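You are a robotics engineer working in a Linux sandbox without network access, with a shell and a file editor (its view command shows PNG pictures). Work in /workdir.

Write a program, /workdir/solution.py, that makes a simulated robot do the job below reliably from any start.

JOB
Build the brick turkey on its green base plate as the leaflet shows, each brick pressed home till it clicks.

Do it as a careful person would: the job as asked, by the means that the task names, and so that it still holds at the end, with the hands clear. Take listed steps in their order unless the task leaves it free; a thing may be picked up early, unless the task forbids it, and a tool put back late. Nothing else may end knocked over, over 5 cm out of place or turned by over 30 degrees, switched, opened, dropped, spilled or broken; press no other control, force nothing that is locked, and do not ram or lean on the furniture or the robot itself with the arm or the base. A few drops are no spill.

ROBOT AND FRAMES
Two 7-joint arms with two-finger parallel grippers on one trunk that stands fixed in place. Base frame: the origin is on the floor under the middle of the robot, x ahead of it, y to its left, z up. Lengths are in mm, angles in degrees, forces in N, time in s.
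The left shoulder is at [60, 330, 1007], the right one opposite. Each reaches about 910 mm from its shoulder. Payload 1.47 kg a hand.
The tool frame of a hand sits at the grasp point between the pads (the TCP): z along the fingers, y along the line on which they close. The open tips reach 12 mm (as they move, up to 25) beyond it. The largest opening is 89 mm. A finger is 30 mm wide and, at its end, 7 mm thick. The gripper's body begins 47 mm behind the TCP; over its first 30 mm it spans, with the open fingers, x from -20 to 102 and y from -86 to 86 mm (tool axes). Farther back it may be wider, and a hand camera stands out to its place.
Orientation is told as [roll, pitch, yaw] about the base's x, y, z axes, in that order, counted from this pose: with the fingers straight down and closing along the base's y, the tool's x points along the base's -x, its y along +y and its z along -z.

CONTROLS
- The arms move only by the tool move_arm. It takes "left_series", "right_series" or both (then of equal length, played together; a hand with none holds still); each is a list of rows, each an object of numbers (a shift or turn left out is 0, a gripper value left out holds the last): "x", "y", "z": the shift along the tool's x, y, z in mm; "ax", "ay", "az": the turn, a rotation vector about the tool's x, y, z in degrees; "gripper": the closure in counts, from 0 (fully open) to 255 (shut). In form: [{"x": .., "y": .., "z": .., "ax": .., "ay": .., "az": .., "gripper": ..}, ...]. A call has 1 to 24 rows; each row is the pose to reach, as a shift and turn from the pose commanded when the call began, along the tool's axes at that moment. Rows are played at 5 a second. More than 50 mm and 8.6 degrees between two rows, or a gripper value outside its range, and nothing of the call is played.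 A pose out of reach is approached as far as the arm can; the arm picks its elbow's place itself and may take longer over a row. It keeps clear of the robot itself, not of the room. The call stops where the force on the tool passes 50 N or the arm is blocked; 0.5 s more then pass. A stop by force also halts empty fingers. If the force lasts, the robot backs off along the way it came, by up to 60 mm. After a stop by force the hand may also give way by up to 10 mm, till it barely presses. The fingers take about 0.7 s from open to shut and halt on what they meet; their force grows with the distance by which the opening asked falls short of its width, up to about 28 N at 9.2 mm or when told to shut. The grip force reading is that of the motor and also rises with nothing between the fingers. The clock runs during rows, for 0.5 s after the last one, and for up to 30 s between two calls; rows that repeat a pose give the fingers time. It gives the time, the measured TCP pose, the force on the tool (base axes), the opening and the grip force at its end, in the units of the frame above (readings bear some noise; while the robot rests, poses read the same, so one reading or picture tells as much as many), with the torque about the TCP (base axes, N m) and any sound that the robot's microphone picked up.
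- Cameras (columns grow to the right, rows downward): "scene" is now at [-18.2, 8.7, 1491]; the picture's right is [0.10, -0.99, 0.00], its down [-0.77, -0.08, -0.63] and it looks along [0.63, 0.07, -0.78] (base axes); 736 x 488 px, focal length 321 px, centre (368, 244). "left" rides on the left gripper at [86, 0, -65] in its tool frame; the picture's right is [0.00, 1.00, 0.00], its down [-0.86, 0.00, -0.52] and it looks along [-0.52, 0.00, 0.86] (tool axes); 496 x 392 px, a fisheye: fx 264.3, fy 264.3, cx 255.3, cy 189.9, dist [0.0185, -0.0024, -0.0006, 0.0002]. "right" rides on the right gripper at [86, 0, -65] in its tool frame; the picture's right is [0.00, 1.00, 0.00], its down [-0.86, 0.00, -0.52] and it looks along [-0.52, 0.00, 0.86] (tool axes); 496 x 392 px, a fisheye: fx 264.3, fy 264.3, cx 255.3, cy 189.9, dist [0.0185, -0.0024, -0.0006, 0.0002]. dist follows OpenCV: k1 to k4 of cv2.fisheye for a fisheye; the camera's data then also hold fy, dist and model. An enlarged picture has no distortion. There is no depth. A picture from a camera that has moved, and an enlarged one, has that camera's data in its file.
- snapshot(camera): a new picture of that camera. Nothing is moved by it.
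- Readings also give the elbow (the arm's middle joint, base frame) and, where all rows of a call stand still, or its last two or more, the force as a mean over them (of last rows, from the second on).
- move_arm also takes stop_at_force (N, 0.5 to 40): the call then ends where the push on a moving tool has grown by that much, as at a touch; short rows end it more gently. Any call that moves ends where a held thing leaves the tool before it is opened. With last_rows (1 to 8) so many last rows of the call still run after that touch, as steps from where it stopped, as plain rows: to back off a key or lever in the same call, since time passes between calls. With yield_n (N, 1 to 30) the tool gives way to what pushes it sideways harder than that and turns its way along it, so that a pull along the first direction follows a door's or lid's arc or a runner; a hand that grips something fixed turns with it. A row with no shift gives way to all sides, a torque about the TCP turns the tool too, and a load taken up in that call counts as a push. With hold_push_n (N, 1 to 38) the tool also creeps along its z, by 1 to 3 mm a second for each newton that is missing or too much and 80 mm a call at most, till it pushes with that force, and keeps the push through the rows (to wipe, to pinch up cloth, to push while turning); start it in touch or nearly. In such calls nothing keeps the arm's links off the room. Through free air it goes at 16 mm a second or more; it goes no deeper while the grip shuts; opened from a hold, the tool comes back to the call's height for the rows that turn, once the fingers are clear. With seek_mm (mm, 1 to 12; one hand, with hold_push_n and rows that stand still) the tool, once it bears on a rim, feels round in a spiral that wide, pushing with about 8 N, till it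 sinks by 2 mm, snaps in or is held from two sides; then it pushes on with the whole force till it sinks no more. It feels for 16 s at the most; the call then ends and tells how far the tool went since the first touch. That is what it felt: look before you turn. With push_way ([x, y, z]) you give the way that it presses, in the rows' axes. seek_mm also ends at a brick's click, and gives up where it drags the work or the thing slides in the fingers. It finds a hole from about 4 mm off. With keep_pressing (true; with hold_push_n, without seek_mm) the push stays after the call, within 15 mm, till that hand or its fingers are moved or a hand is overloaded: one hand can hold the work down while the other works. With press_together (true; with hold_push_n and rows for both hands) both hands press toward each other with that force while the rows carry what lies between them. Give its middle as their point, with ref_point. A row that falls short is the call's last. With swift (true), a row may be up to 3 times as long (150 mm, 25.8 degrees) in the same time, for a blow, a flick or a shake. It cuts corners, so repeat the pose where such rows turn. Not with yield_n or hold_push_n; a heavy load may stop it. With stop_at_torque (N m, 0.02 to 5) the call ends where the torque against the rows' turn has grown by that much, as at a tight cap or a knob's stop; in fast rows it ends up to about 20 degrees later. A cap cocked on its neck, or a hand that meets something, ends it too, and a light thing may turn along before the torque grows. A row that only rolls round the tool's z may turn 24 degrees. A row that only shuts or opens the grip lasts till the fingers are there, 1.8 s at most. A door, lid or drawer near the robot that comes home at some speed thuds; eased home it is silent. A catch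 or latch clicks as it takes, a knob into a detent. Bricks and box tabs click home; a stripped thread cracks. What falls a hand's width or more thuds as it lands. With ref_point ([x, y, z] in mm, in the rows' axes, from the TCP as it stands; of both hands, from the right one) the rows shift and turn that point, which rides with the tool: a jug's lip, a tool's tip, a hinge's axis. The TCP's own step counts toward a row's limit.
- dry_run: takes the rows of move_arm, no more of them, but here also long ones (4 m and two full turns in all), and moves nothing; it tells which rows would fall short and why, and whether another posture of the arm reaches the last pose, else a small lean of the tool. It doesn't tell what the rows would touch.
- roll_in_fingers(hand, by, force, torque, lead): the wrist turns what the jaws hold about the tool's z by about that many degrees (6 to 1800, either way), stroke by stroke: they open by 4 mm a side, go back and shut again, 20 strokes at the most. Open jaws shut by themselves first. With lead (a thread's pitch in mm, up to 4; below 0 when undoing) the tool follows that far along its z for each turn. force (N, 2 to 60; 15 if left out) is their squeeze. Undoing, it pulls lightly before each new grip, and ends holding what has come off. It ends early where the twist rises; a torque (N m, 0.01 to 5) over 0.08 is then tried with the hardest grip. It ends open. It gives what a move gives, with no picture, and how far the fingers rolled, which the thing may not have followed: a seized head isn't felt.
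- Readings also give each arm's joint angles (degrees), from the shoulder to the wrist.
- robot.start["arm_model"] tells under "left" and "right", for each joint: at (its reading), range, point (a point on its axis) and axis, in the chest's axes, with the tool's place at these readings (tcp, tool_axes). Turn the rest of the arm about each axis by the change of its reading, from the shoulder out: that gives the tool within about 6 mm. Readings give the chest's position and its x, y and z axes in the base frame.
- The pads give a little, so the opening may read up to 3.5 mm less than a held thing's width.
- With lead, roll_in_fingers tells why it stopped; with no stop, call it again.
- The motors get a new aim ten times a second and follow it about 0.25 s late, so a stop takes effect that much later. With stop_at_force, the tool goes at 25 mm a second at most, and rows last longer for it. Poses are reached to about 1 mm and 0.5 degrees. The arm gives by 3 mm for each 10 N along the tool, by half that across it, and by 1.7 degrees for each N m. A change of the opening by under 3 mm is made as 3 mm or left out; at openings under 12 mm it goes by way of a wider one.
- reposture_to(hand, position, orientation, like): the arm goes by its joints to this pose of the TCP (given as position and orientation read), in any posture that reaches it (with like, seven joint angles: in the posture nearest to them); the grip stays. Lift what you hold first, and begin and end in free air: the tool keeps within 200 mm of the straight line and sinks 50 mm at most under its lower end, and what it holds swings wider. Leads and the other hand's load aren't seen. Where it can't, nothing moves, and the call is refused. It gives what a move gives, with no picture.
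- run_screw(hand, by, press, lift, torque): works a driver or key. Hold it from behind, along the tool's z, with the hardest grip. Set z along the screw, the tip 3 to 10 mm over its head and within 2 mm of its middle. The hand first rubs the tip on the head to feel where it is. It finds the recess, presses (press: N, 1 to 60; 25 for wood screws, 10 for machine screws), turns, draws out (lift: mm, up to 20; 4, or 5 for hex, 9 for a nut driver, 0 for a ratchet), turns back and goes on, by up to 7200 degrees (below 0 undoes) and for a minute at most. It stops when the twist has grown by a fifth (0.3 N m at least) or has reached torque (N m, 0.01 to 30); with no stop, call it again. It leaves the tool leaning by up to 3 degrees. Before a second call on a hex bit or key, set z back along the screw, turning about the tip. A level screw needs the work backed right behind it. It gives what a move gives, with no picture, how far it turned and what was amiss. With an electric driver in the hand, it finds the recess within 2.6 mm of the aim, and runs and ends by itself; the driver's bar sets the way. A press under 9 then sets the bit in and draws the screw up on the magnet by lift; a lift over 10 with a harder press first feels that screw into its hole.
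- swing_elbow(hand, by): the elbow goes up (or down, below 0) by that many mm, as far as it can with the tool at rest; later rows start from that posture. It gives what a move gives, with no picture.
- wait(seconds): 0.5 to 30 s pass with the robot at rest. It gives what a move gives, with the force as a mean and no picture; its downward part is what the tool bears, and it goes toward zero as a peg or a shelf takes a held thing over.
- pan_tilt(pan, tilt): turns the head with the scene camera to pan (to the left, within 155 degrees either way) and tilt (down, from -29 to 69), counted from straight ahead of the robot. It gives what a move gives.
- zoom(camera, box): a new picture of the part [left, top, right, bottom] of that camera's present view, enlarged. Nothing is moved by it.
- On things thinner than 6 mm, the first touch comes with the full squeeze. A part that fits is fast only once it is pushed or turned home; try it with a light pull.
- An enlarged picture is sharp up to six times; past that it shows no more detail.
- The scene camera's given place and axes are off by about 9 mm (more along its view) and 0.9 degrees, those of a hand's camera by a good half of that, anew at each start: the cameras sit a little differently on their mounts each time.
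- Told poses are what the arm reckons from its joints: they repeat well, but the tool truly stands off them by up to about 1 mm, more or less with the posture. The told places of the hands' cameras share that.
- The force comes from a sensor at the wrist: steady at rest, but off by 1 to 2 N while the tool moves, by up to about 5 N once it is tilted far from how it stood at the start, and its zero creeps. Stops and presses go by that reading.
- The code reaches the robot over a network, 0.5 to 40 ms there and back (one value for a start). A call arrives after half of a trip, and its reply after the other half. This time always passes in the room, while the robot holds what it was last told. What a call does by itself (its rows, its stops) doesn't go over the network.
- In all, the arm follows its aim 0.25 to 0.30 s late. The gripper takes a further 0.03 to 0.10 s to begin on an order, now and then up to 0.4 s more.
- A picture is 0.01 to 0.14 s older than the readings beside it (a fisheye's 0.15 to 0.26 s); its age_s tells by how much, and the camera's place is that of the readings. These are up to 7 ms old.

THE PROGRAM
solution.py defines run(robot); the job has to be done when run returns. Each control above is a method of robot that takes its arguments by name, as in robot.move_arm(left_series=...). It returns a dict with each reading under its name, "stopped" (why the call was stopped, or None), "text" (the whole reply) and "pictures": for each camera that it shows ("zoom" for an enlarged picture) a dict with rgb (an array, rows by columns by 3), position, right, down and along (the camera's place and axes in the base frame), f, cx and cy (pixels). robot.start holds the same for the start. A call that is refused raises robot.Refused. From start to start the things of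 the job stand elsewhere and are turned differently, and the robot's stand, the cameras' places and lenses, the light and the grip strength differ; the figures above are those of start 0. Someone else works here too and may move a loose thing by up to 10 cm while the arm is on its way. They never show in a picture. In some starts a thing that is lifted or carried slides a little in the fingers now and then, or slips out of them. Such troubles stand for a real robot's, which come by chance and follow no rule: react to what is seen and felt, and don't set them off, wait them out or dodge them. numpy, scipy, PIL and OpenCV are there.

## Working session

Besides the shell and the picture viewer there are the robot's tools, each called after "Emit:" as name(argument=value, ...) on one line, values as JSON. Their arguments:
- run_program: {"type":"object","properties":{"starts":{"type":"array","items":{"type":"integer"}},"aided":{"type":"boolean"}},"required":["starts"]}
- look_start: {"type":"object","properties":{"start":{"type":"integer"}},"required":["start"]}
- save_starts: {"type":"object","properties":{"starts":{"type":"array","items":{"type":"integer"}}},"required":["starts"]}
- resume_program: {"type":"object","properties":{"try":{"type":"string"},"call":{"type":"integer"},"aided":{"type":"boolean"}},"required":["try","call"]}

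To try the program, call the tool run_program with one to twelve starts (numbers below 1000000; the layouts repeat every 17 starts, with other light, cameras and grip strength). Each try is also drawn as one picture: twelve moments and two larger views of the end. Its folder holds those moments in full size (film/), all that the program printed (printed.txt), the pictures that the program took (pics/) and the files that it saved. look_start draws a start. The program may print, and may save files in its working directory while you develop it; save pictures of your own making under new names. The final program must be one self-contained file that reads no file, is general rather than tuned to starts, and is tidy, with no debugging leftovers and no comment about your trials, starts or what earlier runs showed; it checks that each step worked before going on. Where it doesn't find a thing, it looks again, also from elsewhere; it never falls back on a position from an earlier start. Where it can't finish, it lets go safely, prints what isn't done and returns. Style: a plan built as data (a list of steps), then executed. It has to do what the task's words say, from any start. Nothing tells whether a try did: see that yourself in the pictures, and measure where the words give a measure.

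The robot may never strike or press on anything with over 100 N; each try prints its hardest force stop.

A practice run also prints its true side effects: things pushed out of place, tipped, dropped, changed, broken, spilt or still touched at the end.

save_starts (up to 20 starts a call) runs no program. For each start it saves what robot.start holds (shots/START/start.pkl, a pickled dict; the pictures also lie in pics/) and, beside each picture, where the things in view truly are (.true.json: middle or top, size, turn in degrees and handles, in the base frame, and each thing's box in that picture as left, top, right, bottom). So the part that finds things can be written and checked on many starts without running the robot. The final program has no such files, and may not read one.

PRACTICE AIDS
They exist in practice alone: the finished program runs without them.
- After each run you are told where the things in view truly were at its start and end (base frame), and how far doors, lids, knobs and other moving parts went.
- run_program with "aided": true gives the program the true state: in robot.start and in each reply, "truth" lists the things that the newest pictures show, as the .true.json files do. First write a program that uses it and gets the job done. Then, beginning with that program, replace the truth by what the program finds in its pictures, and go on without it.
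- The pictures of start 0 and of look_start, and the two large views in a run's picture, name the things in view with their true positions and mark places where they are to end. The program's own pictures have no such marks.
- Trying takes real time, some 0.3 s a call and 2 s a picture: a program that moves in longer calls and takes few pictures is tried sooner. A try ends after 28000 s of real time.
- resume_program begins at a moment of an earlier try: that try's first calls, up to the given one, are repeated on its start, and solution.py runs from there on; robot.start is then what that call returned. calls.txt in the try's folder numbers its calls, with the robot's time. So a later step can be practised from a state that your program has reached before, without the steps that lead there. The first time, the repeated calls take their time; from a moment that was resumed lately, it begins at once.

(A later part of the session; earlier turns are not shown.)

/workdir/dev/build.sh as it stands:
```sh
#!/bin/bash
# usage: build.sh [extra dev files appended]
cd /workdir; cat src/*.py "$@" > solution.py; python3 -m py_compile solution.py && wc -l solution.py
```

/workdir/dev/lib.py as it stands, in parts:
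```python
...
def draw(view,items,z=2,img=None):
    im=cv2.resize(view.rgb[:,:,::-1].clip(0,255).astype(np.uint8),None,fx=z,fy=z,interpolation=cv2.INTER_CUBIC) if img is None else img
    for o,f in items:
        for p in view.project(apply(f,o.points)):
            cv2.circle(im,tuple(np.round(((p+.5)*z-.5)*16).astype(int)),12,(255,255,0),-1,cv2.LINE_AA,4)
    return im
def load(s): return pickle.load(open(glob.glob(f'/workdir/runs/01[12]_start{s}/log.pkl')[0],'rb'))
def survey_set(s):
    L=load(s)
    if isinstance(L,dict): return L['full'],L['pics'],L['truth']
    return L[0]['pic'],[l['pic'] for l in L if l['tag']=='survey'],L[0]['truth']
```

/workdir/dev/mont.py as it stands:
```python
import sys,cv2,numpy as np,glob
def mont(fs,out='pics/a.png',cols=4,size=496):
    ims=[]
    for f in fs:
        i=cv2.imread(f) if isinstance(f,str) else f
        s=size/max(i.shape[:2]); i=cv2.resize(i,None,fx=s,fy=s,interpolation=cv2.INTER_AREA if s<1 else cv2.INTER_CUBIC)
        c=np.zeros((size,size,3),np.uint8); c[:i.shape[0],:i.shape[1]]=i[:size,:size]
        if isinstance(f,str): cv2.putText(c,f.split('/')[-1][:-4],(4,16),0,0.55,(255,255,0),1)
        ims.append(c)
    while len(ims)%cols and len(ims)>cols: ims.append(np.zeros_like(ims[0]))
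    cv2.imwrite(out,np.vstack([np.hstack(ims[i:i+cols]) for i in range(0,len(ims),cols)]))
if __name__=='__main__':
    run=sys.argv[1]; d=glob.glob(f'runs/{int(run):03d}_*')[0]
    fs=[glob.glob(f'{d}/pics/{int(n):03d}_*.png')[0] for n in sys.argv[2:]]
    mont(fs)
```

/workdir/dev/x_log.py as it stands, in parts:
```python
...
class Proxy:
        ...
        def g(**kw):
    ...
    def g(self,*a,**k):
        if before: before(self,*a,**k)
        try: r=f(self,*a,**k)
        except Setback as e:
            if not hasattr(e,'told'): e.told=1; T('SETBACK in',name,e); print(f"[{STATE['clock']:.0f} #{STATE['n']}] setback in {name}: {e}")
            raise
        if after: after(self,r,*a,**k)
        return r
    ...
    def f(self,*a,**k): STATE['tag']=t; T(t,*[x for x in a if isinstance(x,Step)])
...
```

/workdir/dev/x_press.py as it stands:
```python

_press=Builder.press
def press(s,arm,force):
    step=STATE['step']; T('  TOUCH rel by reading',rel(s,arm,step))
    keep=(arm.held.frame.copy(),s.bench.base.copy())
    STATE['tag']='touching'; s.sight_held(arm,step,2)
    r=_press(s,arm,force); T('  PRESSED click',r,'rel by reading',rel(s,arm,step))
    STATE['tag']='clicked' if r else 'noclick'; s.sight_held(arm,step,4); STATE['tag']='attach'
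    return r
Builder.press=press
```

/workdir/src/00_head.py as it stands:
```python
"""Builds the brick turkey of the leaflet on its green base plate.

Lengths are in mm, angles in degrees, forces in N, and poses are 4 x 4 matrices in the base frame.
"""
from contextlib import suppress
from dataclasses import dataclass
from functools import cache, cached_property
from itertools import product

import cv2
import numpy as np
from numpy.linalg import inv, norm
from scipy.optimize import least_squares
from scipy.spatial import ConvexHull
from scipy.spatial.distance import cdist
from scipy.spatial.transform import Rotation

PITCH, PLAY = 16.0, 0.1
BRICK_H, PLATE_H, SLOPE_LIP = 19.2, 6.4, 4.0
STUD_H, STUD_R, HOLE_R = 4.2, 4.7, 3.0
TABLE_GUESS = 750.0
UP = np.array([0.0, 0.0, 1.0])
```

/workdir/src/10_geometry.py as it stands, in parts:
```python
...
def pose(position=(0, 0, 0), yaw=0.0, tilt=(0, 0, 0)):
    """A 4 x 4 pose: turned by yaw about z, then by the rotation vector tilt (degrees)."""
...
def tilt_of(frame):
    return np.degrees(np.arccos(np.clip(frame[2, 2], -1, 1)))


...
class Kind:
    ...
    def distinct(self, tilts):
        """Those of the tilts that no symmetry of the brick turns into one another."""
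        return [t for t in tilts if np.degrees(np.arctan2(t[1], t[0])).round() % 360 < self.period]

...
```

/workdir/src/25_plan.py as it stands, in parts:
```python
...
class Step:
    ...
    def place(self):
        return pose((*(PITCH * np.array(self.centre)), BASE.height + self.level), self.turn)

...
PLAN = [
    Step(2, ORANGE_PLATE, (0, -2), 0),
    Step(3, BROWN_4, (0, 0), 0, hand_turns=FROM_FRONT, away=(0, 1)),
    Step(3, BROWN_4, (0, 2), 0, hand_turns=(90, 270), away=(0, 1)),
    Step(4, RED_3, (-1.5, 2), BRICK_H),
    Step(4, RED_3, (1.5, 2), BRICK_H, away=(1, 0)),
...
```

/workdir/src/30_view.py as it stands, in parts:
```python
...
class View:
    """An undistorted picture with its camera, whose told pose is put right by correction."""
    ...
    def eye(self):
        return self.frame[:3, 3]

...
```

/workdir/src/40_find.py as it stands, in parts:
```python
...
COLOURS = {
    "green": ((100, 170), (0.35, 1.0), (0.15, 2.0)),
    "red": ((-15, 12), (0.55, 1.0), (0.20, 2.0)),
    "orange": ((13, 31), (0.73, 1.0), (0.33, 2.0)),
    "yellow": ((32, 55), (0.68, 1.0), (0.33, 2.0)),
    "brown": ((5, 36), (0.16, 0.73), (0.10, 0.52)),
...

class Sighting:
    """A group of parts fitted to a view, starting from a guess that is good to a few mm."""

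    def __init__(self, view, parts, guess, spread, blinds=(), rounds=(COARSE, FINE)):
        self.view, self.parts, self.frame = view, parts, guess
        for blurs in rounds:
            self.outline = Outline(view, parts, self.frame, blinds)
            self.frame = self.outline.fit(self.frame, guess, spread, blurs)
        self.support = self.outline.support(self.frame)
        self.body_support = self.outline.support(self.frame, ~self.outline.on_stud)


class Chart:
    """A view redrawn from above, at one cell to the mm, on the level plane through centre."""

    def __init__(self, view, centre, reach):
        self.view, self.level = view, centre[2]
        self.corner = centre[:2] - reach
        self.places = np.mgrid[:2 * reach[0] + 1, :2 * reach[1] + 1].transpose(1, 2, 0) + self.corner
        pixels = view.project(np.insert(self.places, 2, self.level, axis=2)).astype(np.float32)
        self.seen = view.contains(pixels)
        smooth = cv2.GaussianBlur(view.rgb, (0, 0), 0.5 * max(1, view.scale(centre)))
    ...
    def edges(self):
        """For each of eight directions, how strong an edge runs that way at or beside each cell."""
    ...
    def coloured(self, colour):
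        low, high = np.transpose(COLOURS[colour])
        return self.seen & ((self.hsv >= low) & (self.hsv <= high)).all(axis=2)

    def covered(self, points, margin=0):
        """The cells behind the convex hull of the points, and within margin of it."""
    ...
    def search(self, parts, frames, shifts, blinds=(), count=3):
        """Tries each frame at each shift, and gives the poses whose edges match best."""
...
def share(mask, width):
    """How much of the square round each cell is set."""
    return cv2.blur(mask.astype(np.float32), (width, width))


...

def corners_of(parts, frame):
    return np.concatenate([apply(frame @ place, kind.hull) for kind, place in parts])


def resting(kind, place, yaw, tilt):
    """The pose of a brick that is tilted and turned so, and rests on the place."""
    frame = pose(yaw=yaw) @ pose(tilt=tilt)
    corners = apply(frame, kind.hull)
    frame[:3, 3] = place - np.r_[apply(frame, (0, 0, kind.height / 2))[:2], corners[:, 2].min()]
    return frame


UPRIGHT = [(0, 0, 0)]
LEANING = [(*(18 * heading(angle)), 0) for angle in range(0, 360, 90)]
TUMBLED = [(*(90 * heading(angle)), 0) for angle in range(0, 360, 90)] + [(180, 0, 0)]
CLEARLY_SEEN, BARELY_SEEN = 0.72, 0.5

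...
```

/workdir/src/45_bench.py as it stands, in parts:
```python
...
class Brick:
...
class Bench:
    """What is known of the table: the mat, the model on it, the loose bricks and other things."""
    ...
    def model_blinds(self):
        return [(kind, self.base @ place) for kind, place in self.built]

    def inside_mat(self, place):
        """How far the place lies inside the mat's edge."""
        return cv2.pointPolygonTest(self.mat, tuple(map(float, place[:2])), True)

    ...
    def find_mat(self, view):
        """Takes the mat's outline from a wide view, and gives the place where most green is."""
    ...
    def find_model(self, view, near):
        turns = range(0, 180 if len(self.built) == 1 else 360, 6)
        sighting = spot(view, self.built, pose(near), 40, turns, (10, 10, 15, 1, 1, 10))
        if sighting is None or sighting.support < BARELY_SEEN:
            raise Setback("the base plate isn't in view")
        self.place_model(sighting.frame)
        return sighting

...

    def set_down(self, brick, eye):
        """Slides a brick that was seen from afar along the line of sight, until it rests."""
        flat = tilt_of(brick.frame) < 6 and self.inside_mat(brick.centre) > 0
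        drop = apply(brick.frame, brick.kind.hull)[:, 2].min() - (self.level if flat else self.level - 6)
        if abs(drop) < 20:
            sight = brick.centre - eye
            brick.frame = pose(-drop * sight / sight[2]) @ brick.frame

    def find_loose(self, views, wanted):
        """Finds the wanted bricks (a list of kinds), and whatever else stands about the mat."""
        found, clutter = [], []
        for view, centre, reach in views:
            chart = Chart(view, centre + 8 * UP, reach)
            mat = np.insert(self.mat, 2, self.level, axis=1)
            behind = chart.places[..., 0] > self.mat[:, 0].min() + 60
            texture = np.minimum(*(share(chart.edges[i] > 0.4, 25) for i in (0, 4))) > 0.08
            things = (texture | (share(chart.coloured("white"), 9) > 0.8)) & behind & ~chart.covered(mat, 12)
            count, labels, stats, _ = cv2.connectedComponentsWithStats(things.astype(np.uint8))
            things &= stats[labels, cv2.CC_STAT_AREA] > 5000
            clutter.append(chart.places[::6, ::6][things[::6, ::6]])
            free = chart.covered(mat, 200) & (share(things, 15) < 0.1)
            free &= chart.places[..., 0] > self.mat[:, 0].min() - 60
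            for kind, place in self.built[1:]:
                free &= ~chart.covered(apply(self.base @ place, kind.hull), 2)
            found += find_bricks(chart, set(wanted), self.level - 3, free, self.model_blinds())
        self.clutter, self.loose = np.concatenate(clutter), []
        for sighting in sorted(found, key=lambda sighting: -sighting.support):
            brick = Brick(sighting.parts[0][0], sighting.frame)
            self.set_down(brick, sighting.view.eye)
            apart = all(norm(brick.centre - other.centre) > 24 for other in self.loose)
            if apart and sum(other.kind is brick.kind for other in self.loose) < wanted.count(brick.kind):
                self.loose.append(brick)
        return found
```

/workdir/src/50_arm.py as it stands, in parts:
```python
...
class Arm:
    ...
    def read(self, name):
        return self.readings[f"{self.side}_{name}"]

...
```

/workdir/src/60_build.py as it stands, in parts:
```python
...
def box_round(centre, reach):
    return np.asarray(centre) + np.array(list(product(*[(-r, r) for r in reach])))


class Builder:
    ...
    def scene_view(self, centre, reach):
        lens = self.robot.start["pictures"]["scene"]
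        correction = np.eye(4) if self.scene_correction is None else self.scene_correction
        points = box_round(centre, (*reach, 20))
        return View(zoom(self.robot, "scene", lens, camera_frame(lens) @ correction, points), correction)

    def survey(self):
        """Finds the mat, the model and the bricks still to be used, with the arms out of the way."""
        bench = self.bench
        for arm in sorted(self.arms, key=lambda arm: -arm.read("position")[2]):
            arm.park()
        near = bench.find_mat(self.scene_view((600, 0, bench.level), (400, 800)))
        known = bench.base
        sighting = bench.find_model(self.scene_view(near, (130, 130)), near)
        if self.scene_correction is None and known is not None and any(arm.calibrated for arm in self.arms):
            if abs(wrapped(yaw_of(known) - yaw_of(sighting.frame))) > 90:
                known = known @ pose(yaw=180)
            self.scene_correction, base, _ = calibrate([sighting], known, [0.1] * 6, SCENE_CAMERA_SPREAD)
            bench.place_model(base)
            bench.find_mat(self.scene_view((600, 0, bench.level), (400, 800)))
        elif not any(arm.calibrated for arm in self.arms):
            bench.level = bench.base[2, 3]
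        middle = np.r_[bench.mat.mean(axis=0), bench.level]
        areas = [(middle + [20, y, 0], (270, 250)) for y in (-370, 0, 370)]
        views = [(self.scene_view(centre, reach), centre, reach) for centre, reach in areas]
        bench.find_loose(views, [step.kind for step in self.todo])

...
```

```bash
cd /workdir; cut -c1-190 runs/013_start5/trace.txt | grep -v loose | head -60; grep loose runs/013_start5/trace.txt | tail -15
```

```text
[0 #0] survey
[4 #1]    move l 20  [276.1, 490.4, 1006.2] [-0.2, 0.2, 111.8] F [0.3, 0.1, -0.1] w 88.8 0.0  
[5 #2]    move l 1  [259.7, 499.2, 1000.1] [0.2, -0.1, 120.3] F [-0.2, 0.1, 0.0] w 88.8 0.0  
[11 #4]    move r 20  [335.4, -481.9, 996.2] [-0.1, 0.2, -91.9] F [0.0, 0.2, -0.1] w 88.8 0.1  
[13 #5]    move r 5  [259.9, -499.2, 1000.2] [0.5, -0.2, -120.3] F [-0.3, 0.3, 0.0] w 88.8 0.0  
[16 #8]   spot green base plate 1 ('0.90 0.93', [4.9, 0.8, -3.1, -0.4, -0.2, 8.5], '[508.9 -49.2 746.9] yaw 8.5 tilt [-0.4 -0.2]')
[16 #11]   base [508.9 -49.2 746.9] yaw 8.5 tilt [-0.4 -0.2] level 746.9190123529081
[16 #11] calib
[50 #12]    move r 17  [467.4, -41.9, 851.0] [-0.3, -0.1, -54.8] F [0.2, -0.2, -0.4] w 88.8 0.0  
[51 #14]   spot green base plate 1 ('0.79 0.69', [5.6, 3.6, -1.3, -0.1, 0.6, -0.9], '[514.5 -45.6 745.6] yaw 7.6 tilt [-0.4  0.4]')
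[55 #15]    move r 12  [472.2, -71.7, 852.8] [-0.1, 0.0, -148.0] F [0.1, 0.2, -0.1] w 88.8 0.1  
[56 #17]   spot green base plate 1 ('0.81 0.94', [-0.9, 6.2, 1.0, 0.8, -0.2, 0.0], '[513.6 -39.3 746.6] yaw 7.6 tilt [0.4 0.2]')
[59 #18]    move r 12  [503.2, -79.7, 852.9] [-0.1, 0.3, 119.3] F [0.0, 0.1, -0.2] w 88.8 0.1  
[60 #20]   spot green base plate 1 ('0.80 0.96', [5.9, 1.3, -0.3, -0.2, -0.7, -0.0], '[519.5 -38.1 746.3] yaw 7.6 tilt [ 0.2 -0.5]')
[60 #20] touch
[61 #21]    move r 4  [516.4, -40.7, 811.3] [0.0, 0.2, 122.2] F [-0.3, 0.3, -0.1] w 0.0 21.9  
[64 #22]    move r 19 {'stop_at_force': 3} [516.2, -40.9, 783.0] [0.1, 0.2, 122.2] F [0.2, 0.4, 0.3] w 0.0 21.8 stopped in row 12 (right hand): the force on the tool changed by as much as wa
[65 #23]    move r 2  [515.6, -41.9, 832.9] [-0.2, -0.2, 122.2] F [0.4, 0.3, -0.3] w 0.0 21.5  
[65 #23]   calibrated right [ 1.51 -0.81 -2.49 -0.13  0.72 -0.23] [516.6 -41.4 748.2] yaw 8.2 tilt [-0.  0.]
[65 #23] survey
[69 #24]    move r 18  [262.5, -500.3, 1002.0] [0.3, -0.3, -119.8] F [0.0, 0.4, -0.1] w 0.0 22.1  
[71 #27]   spot green base plate 1 ('0.90 0.93', [3.0, 1.0, -1.2, -0.4, -0.1, 8.5], '[509. -49. 747.] yaw 8.5 tilt [-0.4 -0.2]')
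[71 #31]   base [516.6 -41.4 748.2] yaw 8.2 tilt [ 0. -0.] level 748.1999999999999
[71 #31] do step 2 (orange 2x4 plate)
[71 #31] relocate step 2 (orange 2x4 plate)
[71 #31] SETBACK in do no orange 2x4 plate can be taken
Traceback (most recent call last):
  File "solution.py", line 1254, in run
    try: _run(Proxy(robot))
         ~~~~^^^^^^^^^^^^^^
  File "solution.py", line 1198, in run
    Builder(robot).build(PLAN)
    ~~~~~~~~~~~~~~~~~~~~^^^^^^
  File "solution.py", line 1191, in build
    self.do(self.todo[0])
    ~~~~~~~^^^^^^^^^^^^^^
  File "solution.py", line 1224, in g
    try: r=f(self,*a,**k)
           ~^^^^^^^^^^^^^
  File "solution.py", line 1179, in do
    raise Setback(f"no {step.kind.name} can be taken")
<run_path>.Setback: no orange 2x4 plate can be taken
[71 #31]   loose orange 2x4 plate [625.7 268.1 754. ] yaw 40.4 tilt [131.8 114.1]
[71 #31]   loose yellow sloped brick [346.2  13.8 749.3] yaw 124.0 tilt [-1.2 -2.5]
[71 #31]   loose brown 2x2 brick [483.5  99.5 750. ] yaw 1.5 tilt [ 4.1 -2.4]
[71 #31]   loose red 2x3 brick [360.2 164.  749.7] yaw 102.6 tilt [ 3.1 -0.5]
[71 #31]   loose brown 2x4 brick [ 360.2 -194.9  748.9] yaw 29.9 tilt [ 0.1 -1.1]
[71 #31]   loose brown 2x4 brick [ 421.2 -426.   742.7] yaw 158.7 tilt [-0.2 -0.9]
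[71 #31]   loose orange 2x4 brick [ 375.4 -284.9  748.3] yaw 74.4 tilt [-0.2 -0. ]
[71 #31]   loose red 2x2 brick [531.1 353.1 748.7] yaw 10.2 tilt [ 0.  -1.4]
[71 #31]   loose red 2x3 brick [ 499.1 -271.8  749.2] yaw 66.5 tilt [-1.8 -1.3]
[71 #31]   loose orange 2x4 brick [456.6 208.3 748.4] yaw 88.6 tilt [ 0.3 -0.1]
[71 #31]   loose yellow sloped brick [626.1 161.2 749.1] yaw -79.9 tilt [ 1.3 -2.1]
[71 #31]   loose yellow 2x4 brick [392.3 350.7 749. ] yaw 89.9 tilt [ 1.2 -0.6]
[71 #31]   loose yellow 2x3 plate [519.2 448.4 742.8] yaw 34.9 tilt [1.4 0.3]
[71 #31]   loose black round brick [433.3  81.4 748.5] yaw 16.1 tilt [ 0.2 -1.2]
[71 #31]   loose brown 2x4 brick [ 482.5 -149.7  748.3] yaw 110.3 tilt [-0.1 -0.2]
```

```bash
cd /workdir; ls runs/013_start5/pics | tr '\n' ' '; cat runs/013_start5/pics/031_zoom.json; cat >> dev/lib.py <<'E'
import json
def pic(run,n):
    d=glob.glob(f'/workdir/runs/{run}*')[0]; f=glob.glob(f'{d}/pics/{n:03d}_*.png')[0]
    j=json.load(open(f[:-4]+'.json')); j={k:(np.array(v) if isinstance(v,list) else v) for k,v in j.items()}
    j['rgb']=cv2.imread(f)[:,:,::-1].copy(); return j
E
python3 dev/mont.py 13 29 30 31 14
```

```text
000_left.json 000_left.png 000_right.json 000_right.png 000_scene.json 000_scene.png 010_zoom.json 010_zoom.png 011_zoom.json 011_zoom.png 012_zoom.json 012_zoom.png 013_zoom.json 013_zoom.png 014_zoom.json 014_zoom.png 018_zoom.json 018_zoom.png 022_zoom.json 022_zoom.png 025_zoom.json 025_zoom.png 033_zoom.json 033_zoom.png 034_zoom.json 034_zoom.png 035_zoom.json 035_zoom.png 036_zoom.json 036_zoom.png 037_zoom.json 037_zoom.png 038_zoom.json 038_zoom.png cat: runs/013_start5/pics/031_zoom.json: No such file or directory
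Traceback (most recent call last):
  File "/workdir/dev/mont.py", line 14, in <module>
    fs=[glob.glob(f'{d}/pics/{int(n):03d}_*.png')[0] for n in sys.argv[2:]]
        ~~~~~~~~~~~~~~~~~~~~~~~~~~~~~~~~~~~~~~~~~^^^
IndexError: list index out of range
```

View /workdir/pics/a.png

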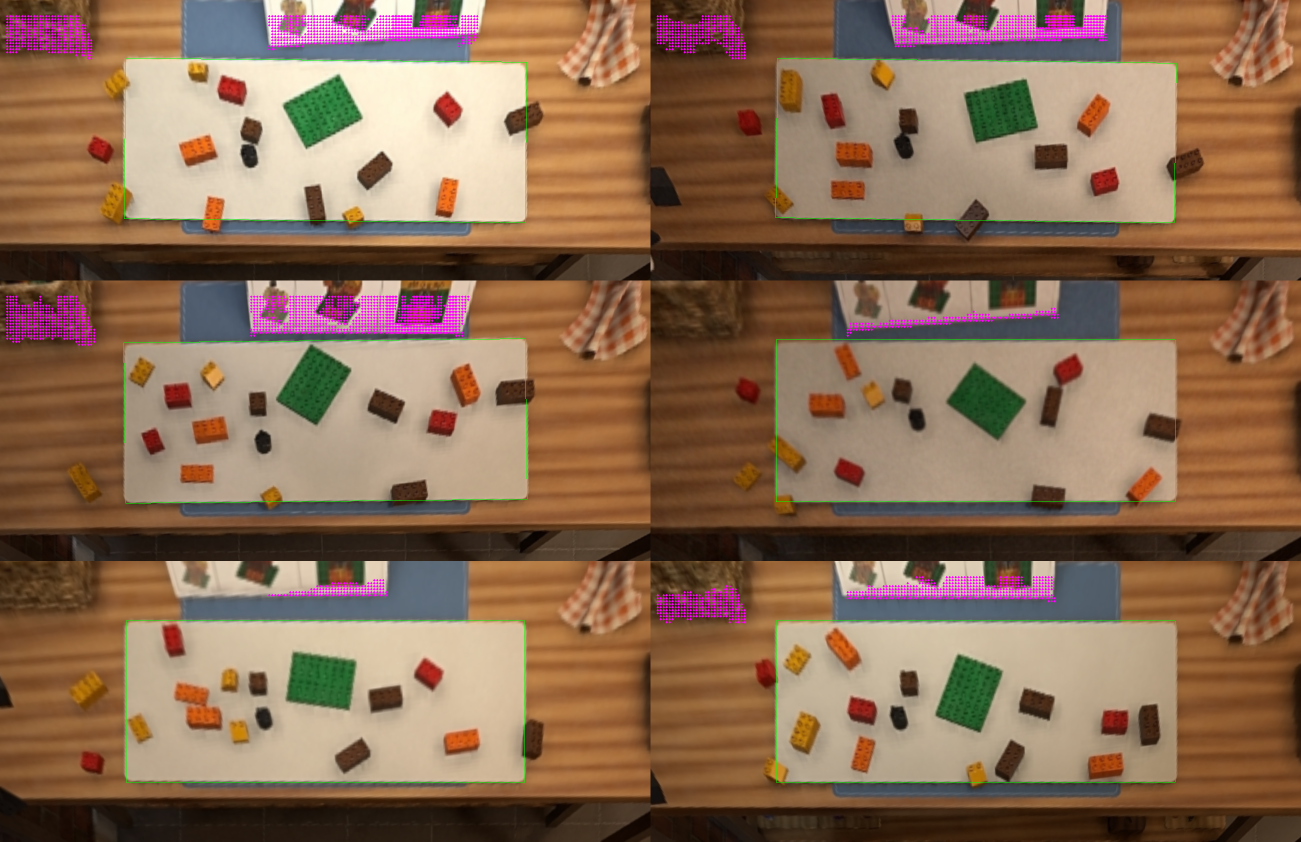

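```bash
cd /workdir; head -20 runs/013_start5/calls.txt | cut -c1-120; cat runs/013_start5/pics/038_zoom.json | tr -d ' \n'; echo; cat > dev/t_sur2.py <<'E'
from lib import *
import time,cProfile,pstats
ALL=[s.kind for s in PLAN]
run=sys.argv[1]; ns=list(map(int,sys.argv[2:]))
b=Bench(); near=b.find_mat(View(pic(run,ns[0]))); sg=b.find_model(View(pic(run,ns[1])),near); b.level=b.base[2,3]
c=np.r_[b.mat.mean(0),b.level]; views=[(View(pic(run,n)),c+[20,y,0],(270,250)) for n,y in zip(ns[2:],(-370,0,370))]
_id=identify
def identify(chart,mask,kinds,place,*a):
    t=time.time(); s=_id(chart,mask,kinds,place,*a)
    print(kinds[0].colour,place.round(),round(time.time()-t,1),s and (s.parts[0][0].name,round(s.support,2),round(s.body_support,2),round(tilt_of(s.frame))))
    return s
t=time.time(); found=b.find_loose(views,ALL); print(time.time()-t)
ims=[draw(v,[(g.outline,g.frame) for g in found if g.view is v],z=1) for v,_,_ in views]
cv2.imwrite('/workdir/pics/a.png',np.hstack([cv2.copyMakeBorder(i,0,760-i.shape[0],0,0,0) for i in ims[::-1]])[:max(i.shape[0] for i in ims)])
E
cd dev; python3 t_sur2.py 013 33 34 36 37 38
```

```text
1 4.5 s move_arm
2 5.3 s move_arm
3 6.5 s reposture_to
4 11.1 s move_arm
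5 12.6 s move_arm
6 16.4 s reposture_to
7 16.4 s zoom
8 16.7 s zoom
9 17.1 s zoom
10 17.1 s zoom
11 17.2 s zoom
12 50.4 s move_arm
13 51.4 s wait
14 51.5 s zoom
15 54.6 s move_arm
16 55.6 s wait
17 55.6 s zoom
18 58.7 s move_arm
19 59.7 s wait
20 59.7 s zoom
{"position":[-25.9,-6.0,1481.8],"right":[-0.0789,-0.9969,0.0],"down":[-0.8404,0.0665,-0.5379],"along":[0.5362,-0.0424,-0.843],"f":845.6,"cx":784.3,"cy":234.6,"age_s":0.041}
27.272887706756592
```

View /workdir/pics/a.png

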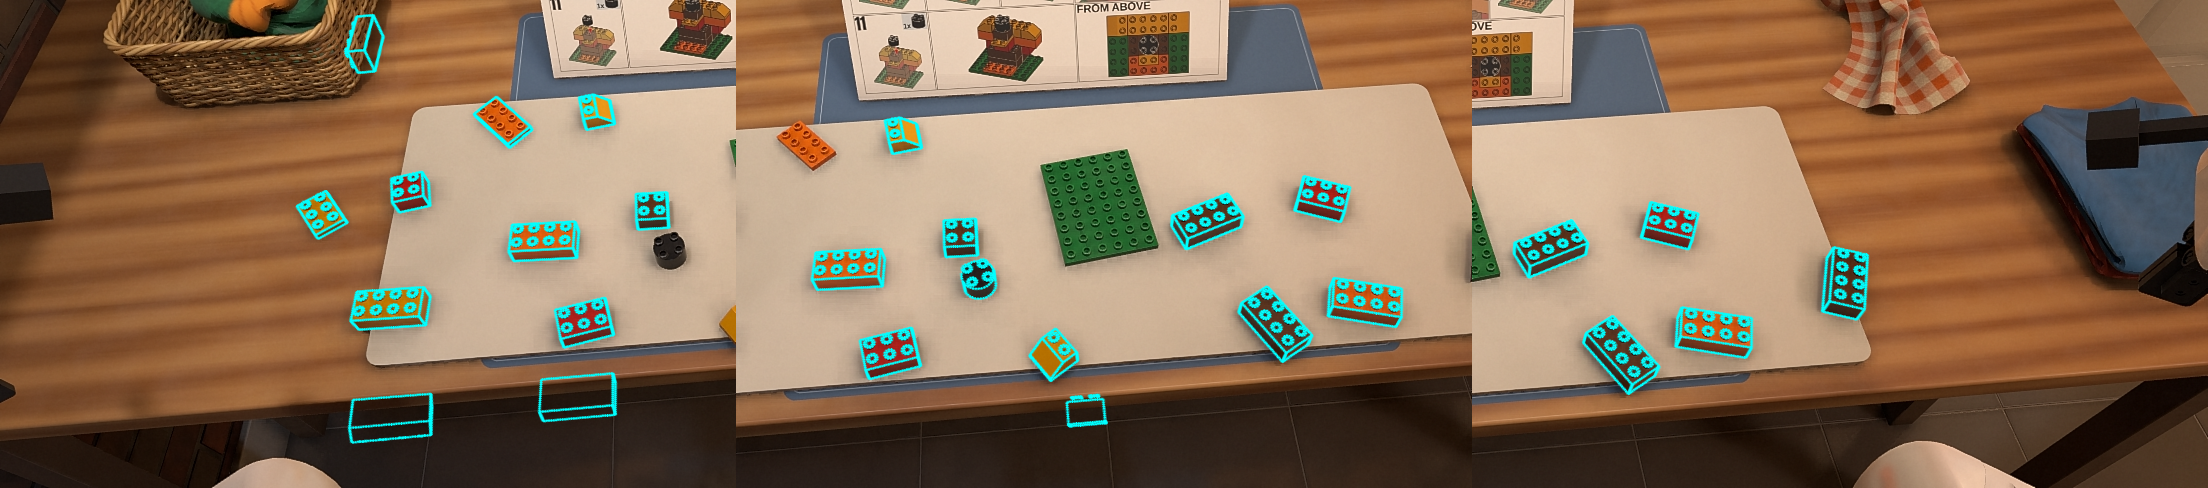

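```bash
cd /workdir; python3 - <<'E'
p='src/40_find.py'; s=open(p).read()
a=s.index('CLEARLY_SEEN, BARELY_SEEN')
s=s[:a]+'''CLEARLY_SEEN, BARELY_SEEN = 0.68, 0.52


def identify(chart, kinds, tilts, place, shifts, blinds):
    """Sightings of bricks of these kinds, with these tilts, near the place."""
    sightings = []
    for kind in kinds:
        parts, yaws = [(kind, np.eye(4))], range(0, kind.period if tilts is UPRIGHT else 360, 10)
        frames = [resting(kind, place, yaw, tilt) for yaw, tilt in product(yaws, kind.distinct(tilts))]
        sightings += [Sighting(chart.view, parts, frame, (8, 8, 4, 8, 8, 10), blinds)
                      for frame in chart.search(parts, frames, shifts, blinds)]
    return [sighting for sighting in sightings if sighting.outline.in_view > 0.9]


def find_bricks(chart, kinds, tilts, level, free, blinds):
    """Sightings of loose bricks at the patches of their colours on the free cells of the chart."""
    found = []
    for colour in COLOURS:
        candidates = [kind for kind in kinds if kind.colour == colour]
        left = chart.coloured(colour) & free
        while candidates and (filled := share(left, 23)).max() > 0.5:
            peak = np.array(np.unravel_index(filled.argmax(), filled.shape))
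            shifts = np.argwhere(filled[::2, ::2] > 0.35) * 2 - peak
            place = np.r_[peak + chart.corner, level]
            sightings = identify(chart, candidates, tilts, place, shifts[norm(shifts, axis=1) < 32], blinds)
            for sighting in sightings:
                inside, rim = chart.covered(sighting.corners), chart.covered(sighting.corners, 6)
                spill = left[rim & ~chart.covered(sighting.corners, 1)].mean()
                sighting.support -= 0.3 * max(0, spill - 0.1) + 0.3 * max(0, 0.5 - left[inside].mean())
            left &= norm(chart.places - place[:2], axis=2) > 22
            best = max(sightings, key=lambda sighting: sighting.evidence, default=None)
            if best and best.support > BARELY_SEEN:
                found.append(best)
                left &= ~chart.covered(best.corners, 4)
    return found
'''
s=s.replace('''~self.outline.on_stud)

''','''~self.outline.on_stud)

    @property
    def evidence(self):
        """Grows with the length of the edges that the picture bears out, less those it doesn't."""
        return len(self.outline.points) * (self.support - 0.5)

    @property
    def corners(self):
        return corners_of(self.parts, self.frame)

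''',1)
blk=s[s.index('def corners_of('):s.index('def resting(')]
s=s.replace(blk,''); s=s.replace('class Sighting:',blk+'class Sighting:')
open(p,'w').write(s)
p='src/45_bench.py'; s=open(p).read()
a=s.index('    def find_loose(')
s=s[:a]+'''    def find_clutter(self, chart):
        """The cells beside and behind the mat that show big things: white ones, or finely patterned."""
        pattern = np.minimum(*(share(chart.edges[i] > 0.3, 25) for i in (0, 4))) > 0.08
        things = pattern | (share(chart.coloured("white"), 9) > 0.8)
        things &= chart.places[..., 0] > self.mat[:, 0].mean()
        things &= ~chart.covered(np.insert(self.mat, 2, self.level, axis=1), 12)
        _, labels, stats, _ = cv2.connectedComponentsWithStats(things.astype(np.uint8))
        return things & (stats[labels, cv2.CC_STAT_AREA] > 5000)

    def find_loose(self, charts, wanted):
        """Finds the wanted bricks (a list of kinds): the upright ones first, then those that aren't."""
        clutter = [self.find_clutter(chart) for chart in charts]
        self.clutter = np.concatenate([c.places[::6, ::6][mask[::6, ::6]] for c, mask in zip(charts, clutter)])
        found, sure = [], []
        for tilts in (UPRIGHT, LEANING, TUMBLED):
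            missing = Counter(wanted) - Counter(sighting.parts[0][0] for sighting in sure)
            for chart, things in zip(charts, clutter):
                free = chart.covered(np.insert(self.mat, 2, self.level, axis=1), 200) & (share(things, 15) < 0.1)
                free &= chart.places[..., 0] > self.mat[:, 0].min() - 45
                for corners in [s.corners for s in sure] + [corners_of([p], self.base) for p in self.built[1:]]:
                    free &= ~chart.covered(corners, 3)
                found += find_bricks(chart, missing, tilts, self.level - 3, free, self.model_blinds())
            chosen = self.choose(found, wanted)
            sure = [sighting for sighting in chosen if sighting.support > CLEARLY_SEEN]
        self.loose = [self.rested(sighting) for sighting in chosen]

    @staticmethod
    def choose(sightings, wanted):
        """The best sightings: one for a place, and no more of a kind than are wanted."""
        chosen, missing = [], Counter(wanted)
        for sighting in sorted(sightings, key=lambda sighting: -sighting.evidence):
            kind, middle = sighting.parts[0][0], sighting.corners.mean(axis=0)
            if missing[kind] > 0 and all(norm((middle - s.corners.mean(axis=0))[:2]) > 24 for s in chosen):
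                missing[kind] -= 1
                chosen.append(sighting)
        return chosen

    def rested(self, sighting):
        """The brick of a sighting from afar, slid along the line of sight until it rests on something."""
        brick = Brick(sighting.parts[0][0], sighting.frame)
        flat = tilt_of(brick.frame) < 6 and self.inside_mat(brick.centre) > 0
        gap = sighting.corners[:, 2].min() - (self.level if flat else self.level - 6)
        if abs(gap) < 20:
            sight = brick.centre - sighting.view.eye
            brick.frame = pose(-gap * sight / sight[2]) @ brick.frame
        return brick
'''
a=s.index('    def set_down('); b=s.index('    def find_clutter(')
s=s[:a]+s[b:]
open(p,'w').write(s)
p='src/60_build.py'; s=open(p).read()
s=s.replace('''        points = box_round(centre, (*reach, 20))
''','''        points = centre + np.array([(reach[0], 0, 0), (-reach[0], 0, 0), (0, reach[1], 0), (0, -reach[1], 0)])
''')
s=s.replace('''        areas = [(middle + [20, y, 0], (270, 250)) for y in (-370, 0, 370)]
        views = [(self.scene_view(centre, reach), centre, reach) for centre, reach in areas]
        bench.find_loose(views, [step.kind for step in self.todo])''','''        centres = [middle + [20, y, 8] for y in (-360, 0, 360)]
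        charts = [Chart(self.scene_view(centre, (240, 260)), centre, (260, 260)) for centre in centres]
        bench.find_loose(charts, [step.kind for step in self.todo] if self.scene_correction is not None else [])''')
open(p,'w').write(s)
E
sed -i 's/^from contextlib/from collections import Counter\nfrom contextlib/' src/00_head.py
cat > dev/t_sur2.py <<'E'
from lib import *
import time
ALL=[s.kind for s in PLAN]
def test(full,near_pic,pics):
    b=Bench(); near=b.find_mat(View(full)); sg=b.find_model(View(near_pic),near); b.level=b.base[2,3]
    c=np.r_[b.mat.mean(0),b.level]; charts=[Chart(View(p),c+[20,y,8],(260,260)) for p,y in zip(pics,(-360,0,360))]
    _ch=b.choose; keep={}
    def choose(f,w): r=_ch(f,w); keep['all']=f; keep['r']=r; print('  pass',len(f),len(r),round(time.time()-t,1)); return r
    b.choose=choose
    t=time.time(); b.find_loose(charts,ALL)
    print('  ',[(g.parts[0][0].name[:10],round(g.support,2),round(tilt_of(g.frame))) for g in keep['r'] if g.support<.72 or tilt_of(g.frame)>5])
    print('   others',[(g.parts[0][0].name[:10],round(float(g.support),2),round(g.evidence)) for g in keep['all'] if all(norm(g.frame[:2,3]-h.frame[:2,3])>20 for h in keep['r'])])
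if len(sys.argv)>2:
    run=sys.argv[1]; P=[pic(run,int(n)) for n in sys.argv[2:]]; test(P[0],P[1],P[2:])
else:
  for s in (0,1,2,9,14,15):
    full,pics,truth=survey_set(s); print(s); test(full,pics[1],pics)
E
cd dev; python3 t_sur2.py 013 33 34 36 37 38; python3 t_sur2.py
```

```text
  pass 24 15 9.7
  pass 24 15 9.8
  pass 24 15 9.9
   [('orange 2x4', 0.69, 6)]
   others []
0
  pass 23 15 5.3
  pass 23 15 5.4
  pass 23 15 5.5
   [('yellow 2x4', 0.77, 12), ('orange 2x4', 0.72, 1), ('yellow 2x3', 0.74, 10)]
   others []
1
  pass 20 13 4.9
  pass 22 15 6.2
  pass 22 15 7.5
   [('brown 2x4 ', np.float64(0.81), 9), ('yellow slo', np.float64(0.85), 20), ('brown 2x4 ', np.float64(0.64), 32)]
   others []
2
  pass 21 15 5.2
  pass 21 15 5.3
  pass 21 15 5.4
   []
   others []
9
  pass 20 14 5.2
  pass 21 15 5.6
  pass 21 15 5.7
   [('yellow slo', 0.78, 25)]
   others []
14
  pass 20 15 6.4
  pass 20 15 6.5
  pass 20 15 6.6
   [('brown 2x4 ', 0.81, 18), ('yellow slo', 0.73, 10)]
   others []
15
  pass 20 15 4.3
  pass 20 15 4.4
  pass 20 15 4.5
   [('red 2x2 br', 0.79, 18), ('yellow slo', 0.68, 8)]
   others []
```

```bash
cd /workdir; dev/build.sh dev/x_log.py dev/x_press.py
```

```text
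1284 solution.py
```

Emit:
run_program(starts=[5], aided=true)

```text
start 5: the program ran to its end; ended at 125 s after 91 calls; force stops 0; side effects: turkey is still touched; picture: runs/014_start5/film.png
truly, at the start (base frame, mm): green base plate middle [516.0, -42.0, 753.0], turned -172.0 degrees; orange two-by-four building plate middle [626.0, 266.0, 753.0], turned 42.0 degrees; brown two-by-four brick middle [360.0, -195.0, 760.0], turned 29.0 degrees; brown two-by-four brick middle [417.0, -423.0, 760.0], turned -22.0 degrees; red two-by-three brick middle [499.0, -272.0, 760.0], turned -113.0 degrees; red two-by-three brick middle [362.0, 163.0, 760.0], turned 101.0 degrees; brown two-by-four brick middle [482.0, -150.0, 760.0], turned 110.0 degrees; orange two-by-four brick middle [375.0, -285.0, 760.0], turned -106.0 degrees; orange two-by-four brick middle [457.0, 208.0, 760.0], turned 88.0 degrees; yellow two-by-four brick middle [394.0, 350.0, 760.0], turned 89.0 degrees; yellow two-by-two sloped brick middle [346.0, 14.0, 760.0], turned 124.0 degrees; yellow two-by-two sloped brick middle [626.0, 160.0, 760.0], turned -81.0 degrees; red two-by-two brick middle [532.0, 352.0, 760.0], turned 10.0 degrees; yellow two-by-three building plate middle [522.0, 448.0, 745.0], turned -146.0 degrees; brown two-by-two brick middle [484.0, 98.0, 760.0], turned 90.0 degrees; black round brick middle [433.0, 81.0, 760.0], turned -75.0 degrees
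truly, at the end (base frame, mm): green base plate middle [514.0, -41.0, 754.0], turned -173.0 degrees; orange two-by-four building plate middle [518.0, -73.0, 760.0], turned 7.0 degrees; brown two-by-four brick middle [360.0, -195.0, 760.0], turned 29.0 degrees; brown two-by-four brick middle [417.0, -423.0, 760.0], turned -22.0 degrees; red two-by-three brick middle [499.0, -272.0, 760.0], turned -113.0 degrees; red two-by-three brick middle [362.0, 163.0, 760.0], turned 101.0 degrees; brown two-by-four brick middle [514.0, -41.0, 767.0], turned -173.0 degrees; orange two-by-four brick middle [375.0, -285.0, 760.0], turned -106.0 degrees; orange two-by-four brick middle [458.0, 208.0, 760.0], turned 88.0 degrees; yellow two-by-four brick middle [394.0, 350.0, 760.0], turned 89.0 degrees; yellow two-by-two sloped brick middle [346.0, 14.0, 760.0], turned 124.0 degrees; yellow two-by-two sloped brick middle [626.0, 160.0, 760.0], turned -81.0 degrees; red two-by-two brick middle [532.0, 352.0, 760.0], turned 10.0 degrees; yellow two-by-three building plate middle [522.0, 448.0, 745.0], turned -146.0 degrees; brown two-by-two brick middle [485.0, 98.0, 760.0], turned 90.0 degrees; black round brick middle [433.0, 81.0, 760.0], turned -75.0 degrees
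[125 #91] setback in sight_held: the brown 2x4 brick isn't in the fingers as it was
olution.py", line 1180, in attach
    if self.press(arm, CLICK_FORCE):
       ~~~~~~~~~~^^^^^^^^^^^^^^^^^^
  File "solution.py", line 1282, in press
    STATE['tag']='clicked' if r else 'noclick'; s.sight_held(arm,step,4); STATE['tag']='attach'
                                                ~~~~~~~~~~~~^^^^^^^^^^^^
  File "solution.py", line 1242, in g
    try: r=f(self,*a,**k)
           ~^^^^^^^^^^^^^
  File "solution.py", line 1150, in sight_held
    raise Setback(f"the {held.kind.name} isn't in the fingers as it was")
<run_path>.Setback: the brown 2x4 brick isn't in the fingers as it was
```

```bash
cd /workdir; cut -c1-200 runs/014_start5/trace.txt | grep -v loose | sed -n '22,110p'
```

```text
[43 #27]   spot green base plate 1 ('0.91 0.91', [4.6, 1.0, -1.4, -0.4, -0.1, 8.5], '[509.6 -49.  746.7] yaw 8.5 tilt [-0.4 -0.2]')
[43 #31]   base [516.6 -41.3 748.1] yaw 8.2 tilt [ 0. -0.] level 748.0999999999999
[43 #31] do step 2 (orange 2x4 plate)
[43 #31] pick
[43 #31]   way left orange 2x4 plate [624.3 267.5 748.5] yaw 41.8 tilt [-0.6 -0.8] cost 241 opening 37.4
[43 #31] calib
[55 #32]    move l 20  [475.2, -44.1, 854.6] [0.1, 0.0, 48.0] F [0.6, -0.3, 0.2] w 88.8 0.0  
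[56 #34]   spot green base plate 1 ('0.85 0.95', [-2.0, -0.6, 2.4, 0.3, -0.3, 0.1], '[514.6 -41.9 750.5] yaw 8.3 tilt [ 0.3 -0.4]')
[59 #35]    move l 12  [475.9, -11.2, 854.4] [0.1, 0.3, 140.9] F [0.4, -0.3, 0.1] w 88.8 0.1  
[60 #37]   spot green base plate 1 ('0.81 0.94', [2.5, -0.8, 0.1, -0.2, 0.5, -0.0], '[517.1 -42.6 750.6] yaw 8.3 tilt [0.1 0.1]')
[63 #38]    move l 12  [511.1, -1.0, 853.9] [0.1, 0.0, -126.4] F [0.2, -0.3, -0.3] w 88.8 0.0  
[64 #40]   spot green base plate 1 ('0.72 0.63', [0.4, 2.5, 0.3, -0.3, 0.1, -0.0], '[517.5 -40.1 750.9] yaw 8.3 tilt [-0.1  0.2]')
[64 #40] touch
[66 #41]    move l 4  [516.8, -41.8, 815.6] [-0.1, 0.0, -129.2] F [0.3, -0.3, 0.1] w 0.0 21.3  
[69 #42]    move l 19 {'stop_at_force': 3} [516.4, -41.4, 782.7] [-0.2, 0.0, -129.2] F [0.1, -0.1, 0.7] w 0.0 21.5 stopped in row 13 (left hand): the force on the tool changed by as much as was asked;
[70 #43]    move l 2  [516.8, -41.1, 832.7] [-0.1, 0.0, -129.2] F [0.2, 0.0, -0.2] w 0.0 21.8  
[70 #43]   calibrated left [-0.26  0.82  3.38  0.24 -0.09  0.18] [515.9 -41.2 747.9] yaw 8.1 tilt [ 0. -0.]
[74 #44]    move l 20  [599.7, 217.3, 830.4] [-0.8, 0.2, 72.9] F [0.1, -0.5, 0.3] w 36.8 0.1  
[76 #45]    move l 6  [624.0, 267.6, 826.0] [-1.1, -0.1, 41.9] F [0.2, -0.5, -0.2] w 36.8 0.0  
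[77 #47]   spot orange 2x4 plate 1 ('0.89 0.95', [1.1, -0.8, -1.8, 1.3, 0.5, -0.0], '[625.5 266.7 746.7] yaw 41.8 tilt [ 0.7 -0.3]')
[78 #48]    move l 1  [626.0, 266.9, 803.7] [-0.3, -0.1, 42.0] F [0.0, -0.5, 0.1] w 36.8 0.0  
[79 #49]    move l 5 {'stop_at_force': 5.0} [624.9, 266.5, 778.4] [0.1, -0.1, 41.7] F [0.1, 0.0, 0.3] w 36.8 0.0  
[80 #50]    move l 1  [625.2, 266.2, 779.8] [0.0, -0.1, 41.7] F [-0.2, -0.3, 3.2] w 25.2 26.9  
[80 #50]   held [  0.5   0.2 -33.1] yaw 0.1 tilt [0.  0.1] [-17.0, 36.1, 26.5, 103.6, -21.9, 45.3, -117.6]
[80 #50] attach step 2 (orange 2x4 plate)
[84 #51]    move l 14  [518.6, -72.6, 803.7] [0.1, 0.2, 7.9] F [0.0, -0.1, -0.6] w 25.2 27.0  
[85 #53]   spot green base plate 1 ('0.83 0.92', [0.2, 0.1, -0.1, 0.1, -0.1, -0.1], '[516.1 -41.1 747.8] yaw 8.0 tilt [ 0.1 -0.1]')
[85 #53]   in hand [  0.1   0.8 -32.4] yaw 0.2 tilt [-0.  -0.3] rel [-1.6   1.55 17.38  0.01  0.06  0.05]
[86 #54]    move l 1  [520.7, -73.5, 804.7] [0.1, 0.2, 7.9] F [0.0, -0.3, -0.1] w 25.2 27.1  
[87 #55]    move l 3 {'stop_at_force': 5.0} [520.9, -73.2, 793.7] [0.1, 0.2, 7.9] F [0.2, -0.4, -0.4] w 25.2 26.6  
[88 #57]   spot green base plate 1 ('0.85 0.92', [-0.3, -0.2, -0.0, -0.0, -0.0, 0.0], '[515.8 -41.3 747.7] yaw 8.0 tilt [ 0.1 -0.1]')
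[88 #57]   in hand [ -0.2   0.4 -32.3] yaw 0.2 tilt [ 0.1 -0.4] rel [ 0.25  0.1   7.56  0.16 -0.02  0.01]
[89 #58]    move l 1  [520.8, -73.5, 792.9] [0.1, 0.2, 7.9] F [0.4, 0.0, -0.5] w 25.2 26.9  
[90 #59]    move l 6 {'stop_at_force': 3} [520.9, -73.4, 789.6] [0.1, 0.2, 7.9] F [0.2, -0.1, 0.1] w 25.2 26.7 stopped in row 5 (left hand): the force on the tool changed by as much as was asked; the 
[90 #59]   TOUCH rel by reading [ 0.22 -0.01  3.16  0.16 -0.02  0.01]
[91 #61]   spot green base plate 1 ('0.86 0.93', [-0.4, 0.2, 0.0, -0.0, -0.0, -0.1], '[515.4 -41.2 747.8] yaw 8.0 tilt [ 0.  -0.2]')
[91 #61]   in hand [ -0.4   0.6 -32.3] yaw 0.1 tilt [ 0.1 -0.4] rel [ 0.54  0.04  3.19  0.14 -0.03  0.09]
[95 #62]    move l 18 {'stop_at_force': 28.0} [520.6, -74.1, 785.9] [-0.4, -0.1, 8.0] F [-0.3, -0.1, 0.4] w 25.2 26.5 stopped in row 18 (left hand): the force on the tool changed by as much as was ask
[95 #62]   PRESSED click True rel by reading [ 0.3  -0.9  -0.52 -0.36 -0.33  0.19]
[96 #64]   spot green base plate 1 ('0.86 0.94', [-1.3, -0.4, 0.3, -0.0, 0.1, 0.1], '[514.1 -41.6 748. ] yaw 8.0 tilt [ 0.  -0.1]')
[96 #64]   in hand [  0.1   0.6 -31.5] yaw 0.1 tilt [ 0.4 -0.4] rel [ 0.64 -0.03 -0.37 -0.02 -0.44  0.03]
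[98 #65]    move l 1  [519.3, -73.5, 785.6] [-0.1, -0.1, 7.8] F [0.0, -0.4, 0.0] w 32.8 0.1  
[98 #66]    move l 2  [519.1, -73.7, 830.4] [-0.1, -0.2, 7.8] F [0.2, 0.0, 0.0] w 32.8 0.0  
[98 #66]   attached [12.7, 41.6, 37.2, 89.7, -28.3, 58.2, -114.2]
[98 #66] do step 3 (brown 2x4 brick)
[98 #66] pick
[98 #66]   way left brown 2x4 brick [ 482.2 -149.8  748.4] yaw -69.8 tilt [-0.5 -0. ] cost 88 opening 75.8
[100 #67]    move l 4  [482.2, -149.9, 821.6] [-0.1, 0.4, 20.2] F [0.3, 0.0, 0.0] w 76.0 0.1  
[101 #69]   spot brown 2x4 brick 1 ('0.87 0.89', [-0.5, 0.8, -1.2, 0.7, -0.2, 0.0], '[ 481.6 -149.   747.1] yaw -69.8 tilt [ 0.2 -0.2]')
[102 #70]    move l 1  [481.1, -149.3, 798.7] [-0.3, 0.0, 20.1] F [0.0, 0.0, -0.1] w 76.0 0.0  
[103 #71]    move l 5 {'stop_at_force': 5.0} [482.3, -148.5, 775.1] [0.2, -0.2, 20.1] F [0.0, 0.3, -0.1] w 76.0 0.1  
[104 #72]    move l 1  [481.4, -149.9, 774.6] [-0.3, 0.0, 20.1] F [0.0, 0.2, -0.1] w 76.0 0.1  
[105 #73]    move l 1  [481.3, -148.3, 774.0] [0.1, 0.2, 20.5] F [-0.2, -0.1, -0.7] w 76.0 0.0  
[106 #74]    move l 1  [482.1, -148.6, 774.5] [0.1, 0.1, 20.5] F [0.3, -0.4, -0.2] w 63.6 26.7  
[106 #74]   held [ -0.5  -0.3 -27.4] yaw -90.3 tilt [-0.1 -0.1] [25.5, 51.0, 32.1, 81.6, -29.7, 56.1, -94.8]
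[106 #74] attach step 3 (brown 2x4 brick)
[110 #75]    move l 15  [513.2, -38.9, 806.1] [-0.1, 0.0, 98.0] F [-0.1, -0.1, -0.4] w 63.6 26.6  
[111 #77]   spot green base plate 2 ('0.87 0.96', [0.2, 0.2, -0.2, -0.1, 0.0, -0.2], '[514.4 -41.4 747.8] yaw 7.8 tilt [-0.  -0.1]')
[111 #77]   in hand [ -0.5   0.7 -27. ] yaw -89.6 tilt [-0.1  0.4] rel [-1.34  2.24 25.1  -0.34 -0.17  0.61]
[112 #78]    move l 1  [515.1, -38.1, 806.5] [0.2, -0.4, 97.7] F [0.4, -0.1, 0.1] w 63.6 26.4  
[113 #79]    move l 4 {'stop_at_force': 5.0} [514.6, -38.5, 787.7] [0.2, -0.3, 97.3] F [-0.1, -0.2, 0.0] w 63.6 27.2  
[114 #81]   spot green base plate 2 ('0.86 0.96', [0.1, -0.1, 0.2, 0.1, 0.0, -0.0], '[514.4 -41.5 748. ] yaw 7.8 tilt [ 0. -0.]')
[114 #81]   in hand [ -0.8   0.6 -26.8] yaw -89.6 tilt [-0.1  0.2] rel [-0.23  2.38  6.52  0.1   0.15 -0.12]
[115 #82]    move l 1  [515.6, -41.0, 787.9] [0.1, -0.3, 97.3] F [0.2, -0.1, 0.1] w 63.6 26.8  
[116 #83]    move l 1  [514.0, -40.7, 787.4] [-0.4, -0.2, 97.8] F [-0.1, -0.1, 0.1] w 63.6 27.2  
[117 #84]    move l 1  [515.0, -41.2, 788.8] [0.1, -0.3, 97.3] F [0.0, -0.3, -0.1] w 63.6 26.6  
[117 #85]    move l 1  [514.9, -40.4, 787.5] [0.3, 0.2, 97.2] F [0.0, -0.2, -0.1] w 63.6 27.1  
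[119 #86]    move l 6 {'stop_at_force': 3} [515.3, -40.4, 784.4] [0.2, 0.2, 97.2] F [0.1, -0.1, 0.1] w 63.6 26.6 stopped in row 5 (left hand): the force on the tool changed by as much as was asked; th
[119 #86]   TOUCH rel by reading [ 0.28  0.06  3.23 -0.4   0.16 -0.23]
[120 #88]   spot green base plate 2 ('0.85 0.96', [0.2, -0.0, -0.3, -0.1, 0.0, -0.3], '[514.6 -41.5 747.6] yaw 7.5 tilt [-0.1 -0. ]')
[120 #88]   in hand [ -0.7   0.8 -27.1] yaw -89.4 tilt [0.1 0.2] rel [-0.12  0.1   3.27 -0.32  0.34  0.39]
[124 #89]    move l 18 {'stop_at_force': 28.0} [514.8, -40.8, 779.4] [-0.1, 0.5, 97.3] F [0.7, -0.2, 1.5] w 63.6 26.9 stopped in row 18 (left hand): the force on the tool changed by as much as was ask
[124 #89]   PRESSED click True rel by reading [-0.52 -0.27 -1.73 -0.62  0.04  0.39]
[125 #91] SETBACK in sight_held the brown 2x4 brick isn't in the fingers as it was
Traceback (most recent call last):
  File "solution.py", line 1272, in run
    try: _run(Proxy(robot))
         ~~~~^^^^^^^^^^^^^^
  File "solution.py", line 1216, in run
    Builder(robot).build(PLAN)
    ~~~~~~~~~~~~~~~~~~~~^^^^^^
  File "solution.py", line 1209, in build
    self.do(self.todo[0])
    ~~~~~~~^^^^^^^^^^^^^^
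  File "solution.py", line 1242, in g
    try: r=f(self,*a,**k)
           ~^^^^^^^^^^^^^
  File "solution.py", line 1200, in do
    self.attach(way.arm, step)
```

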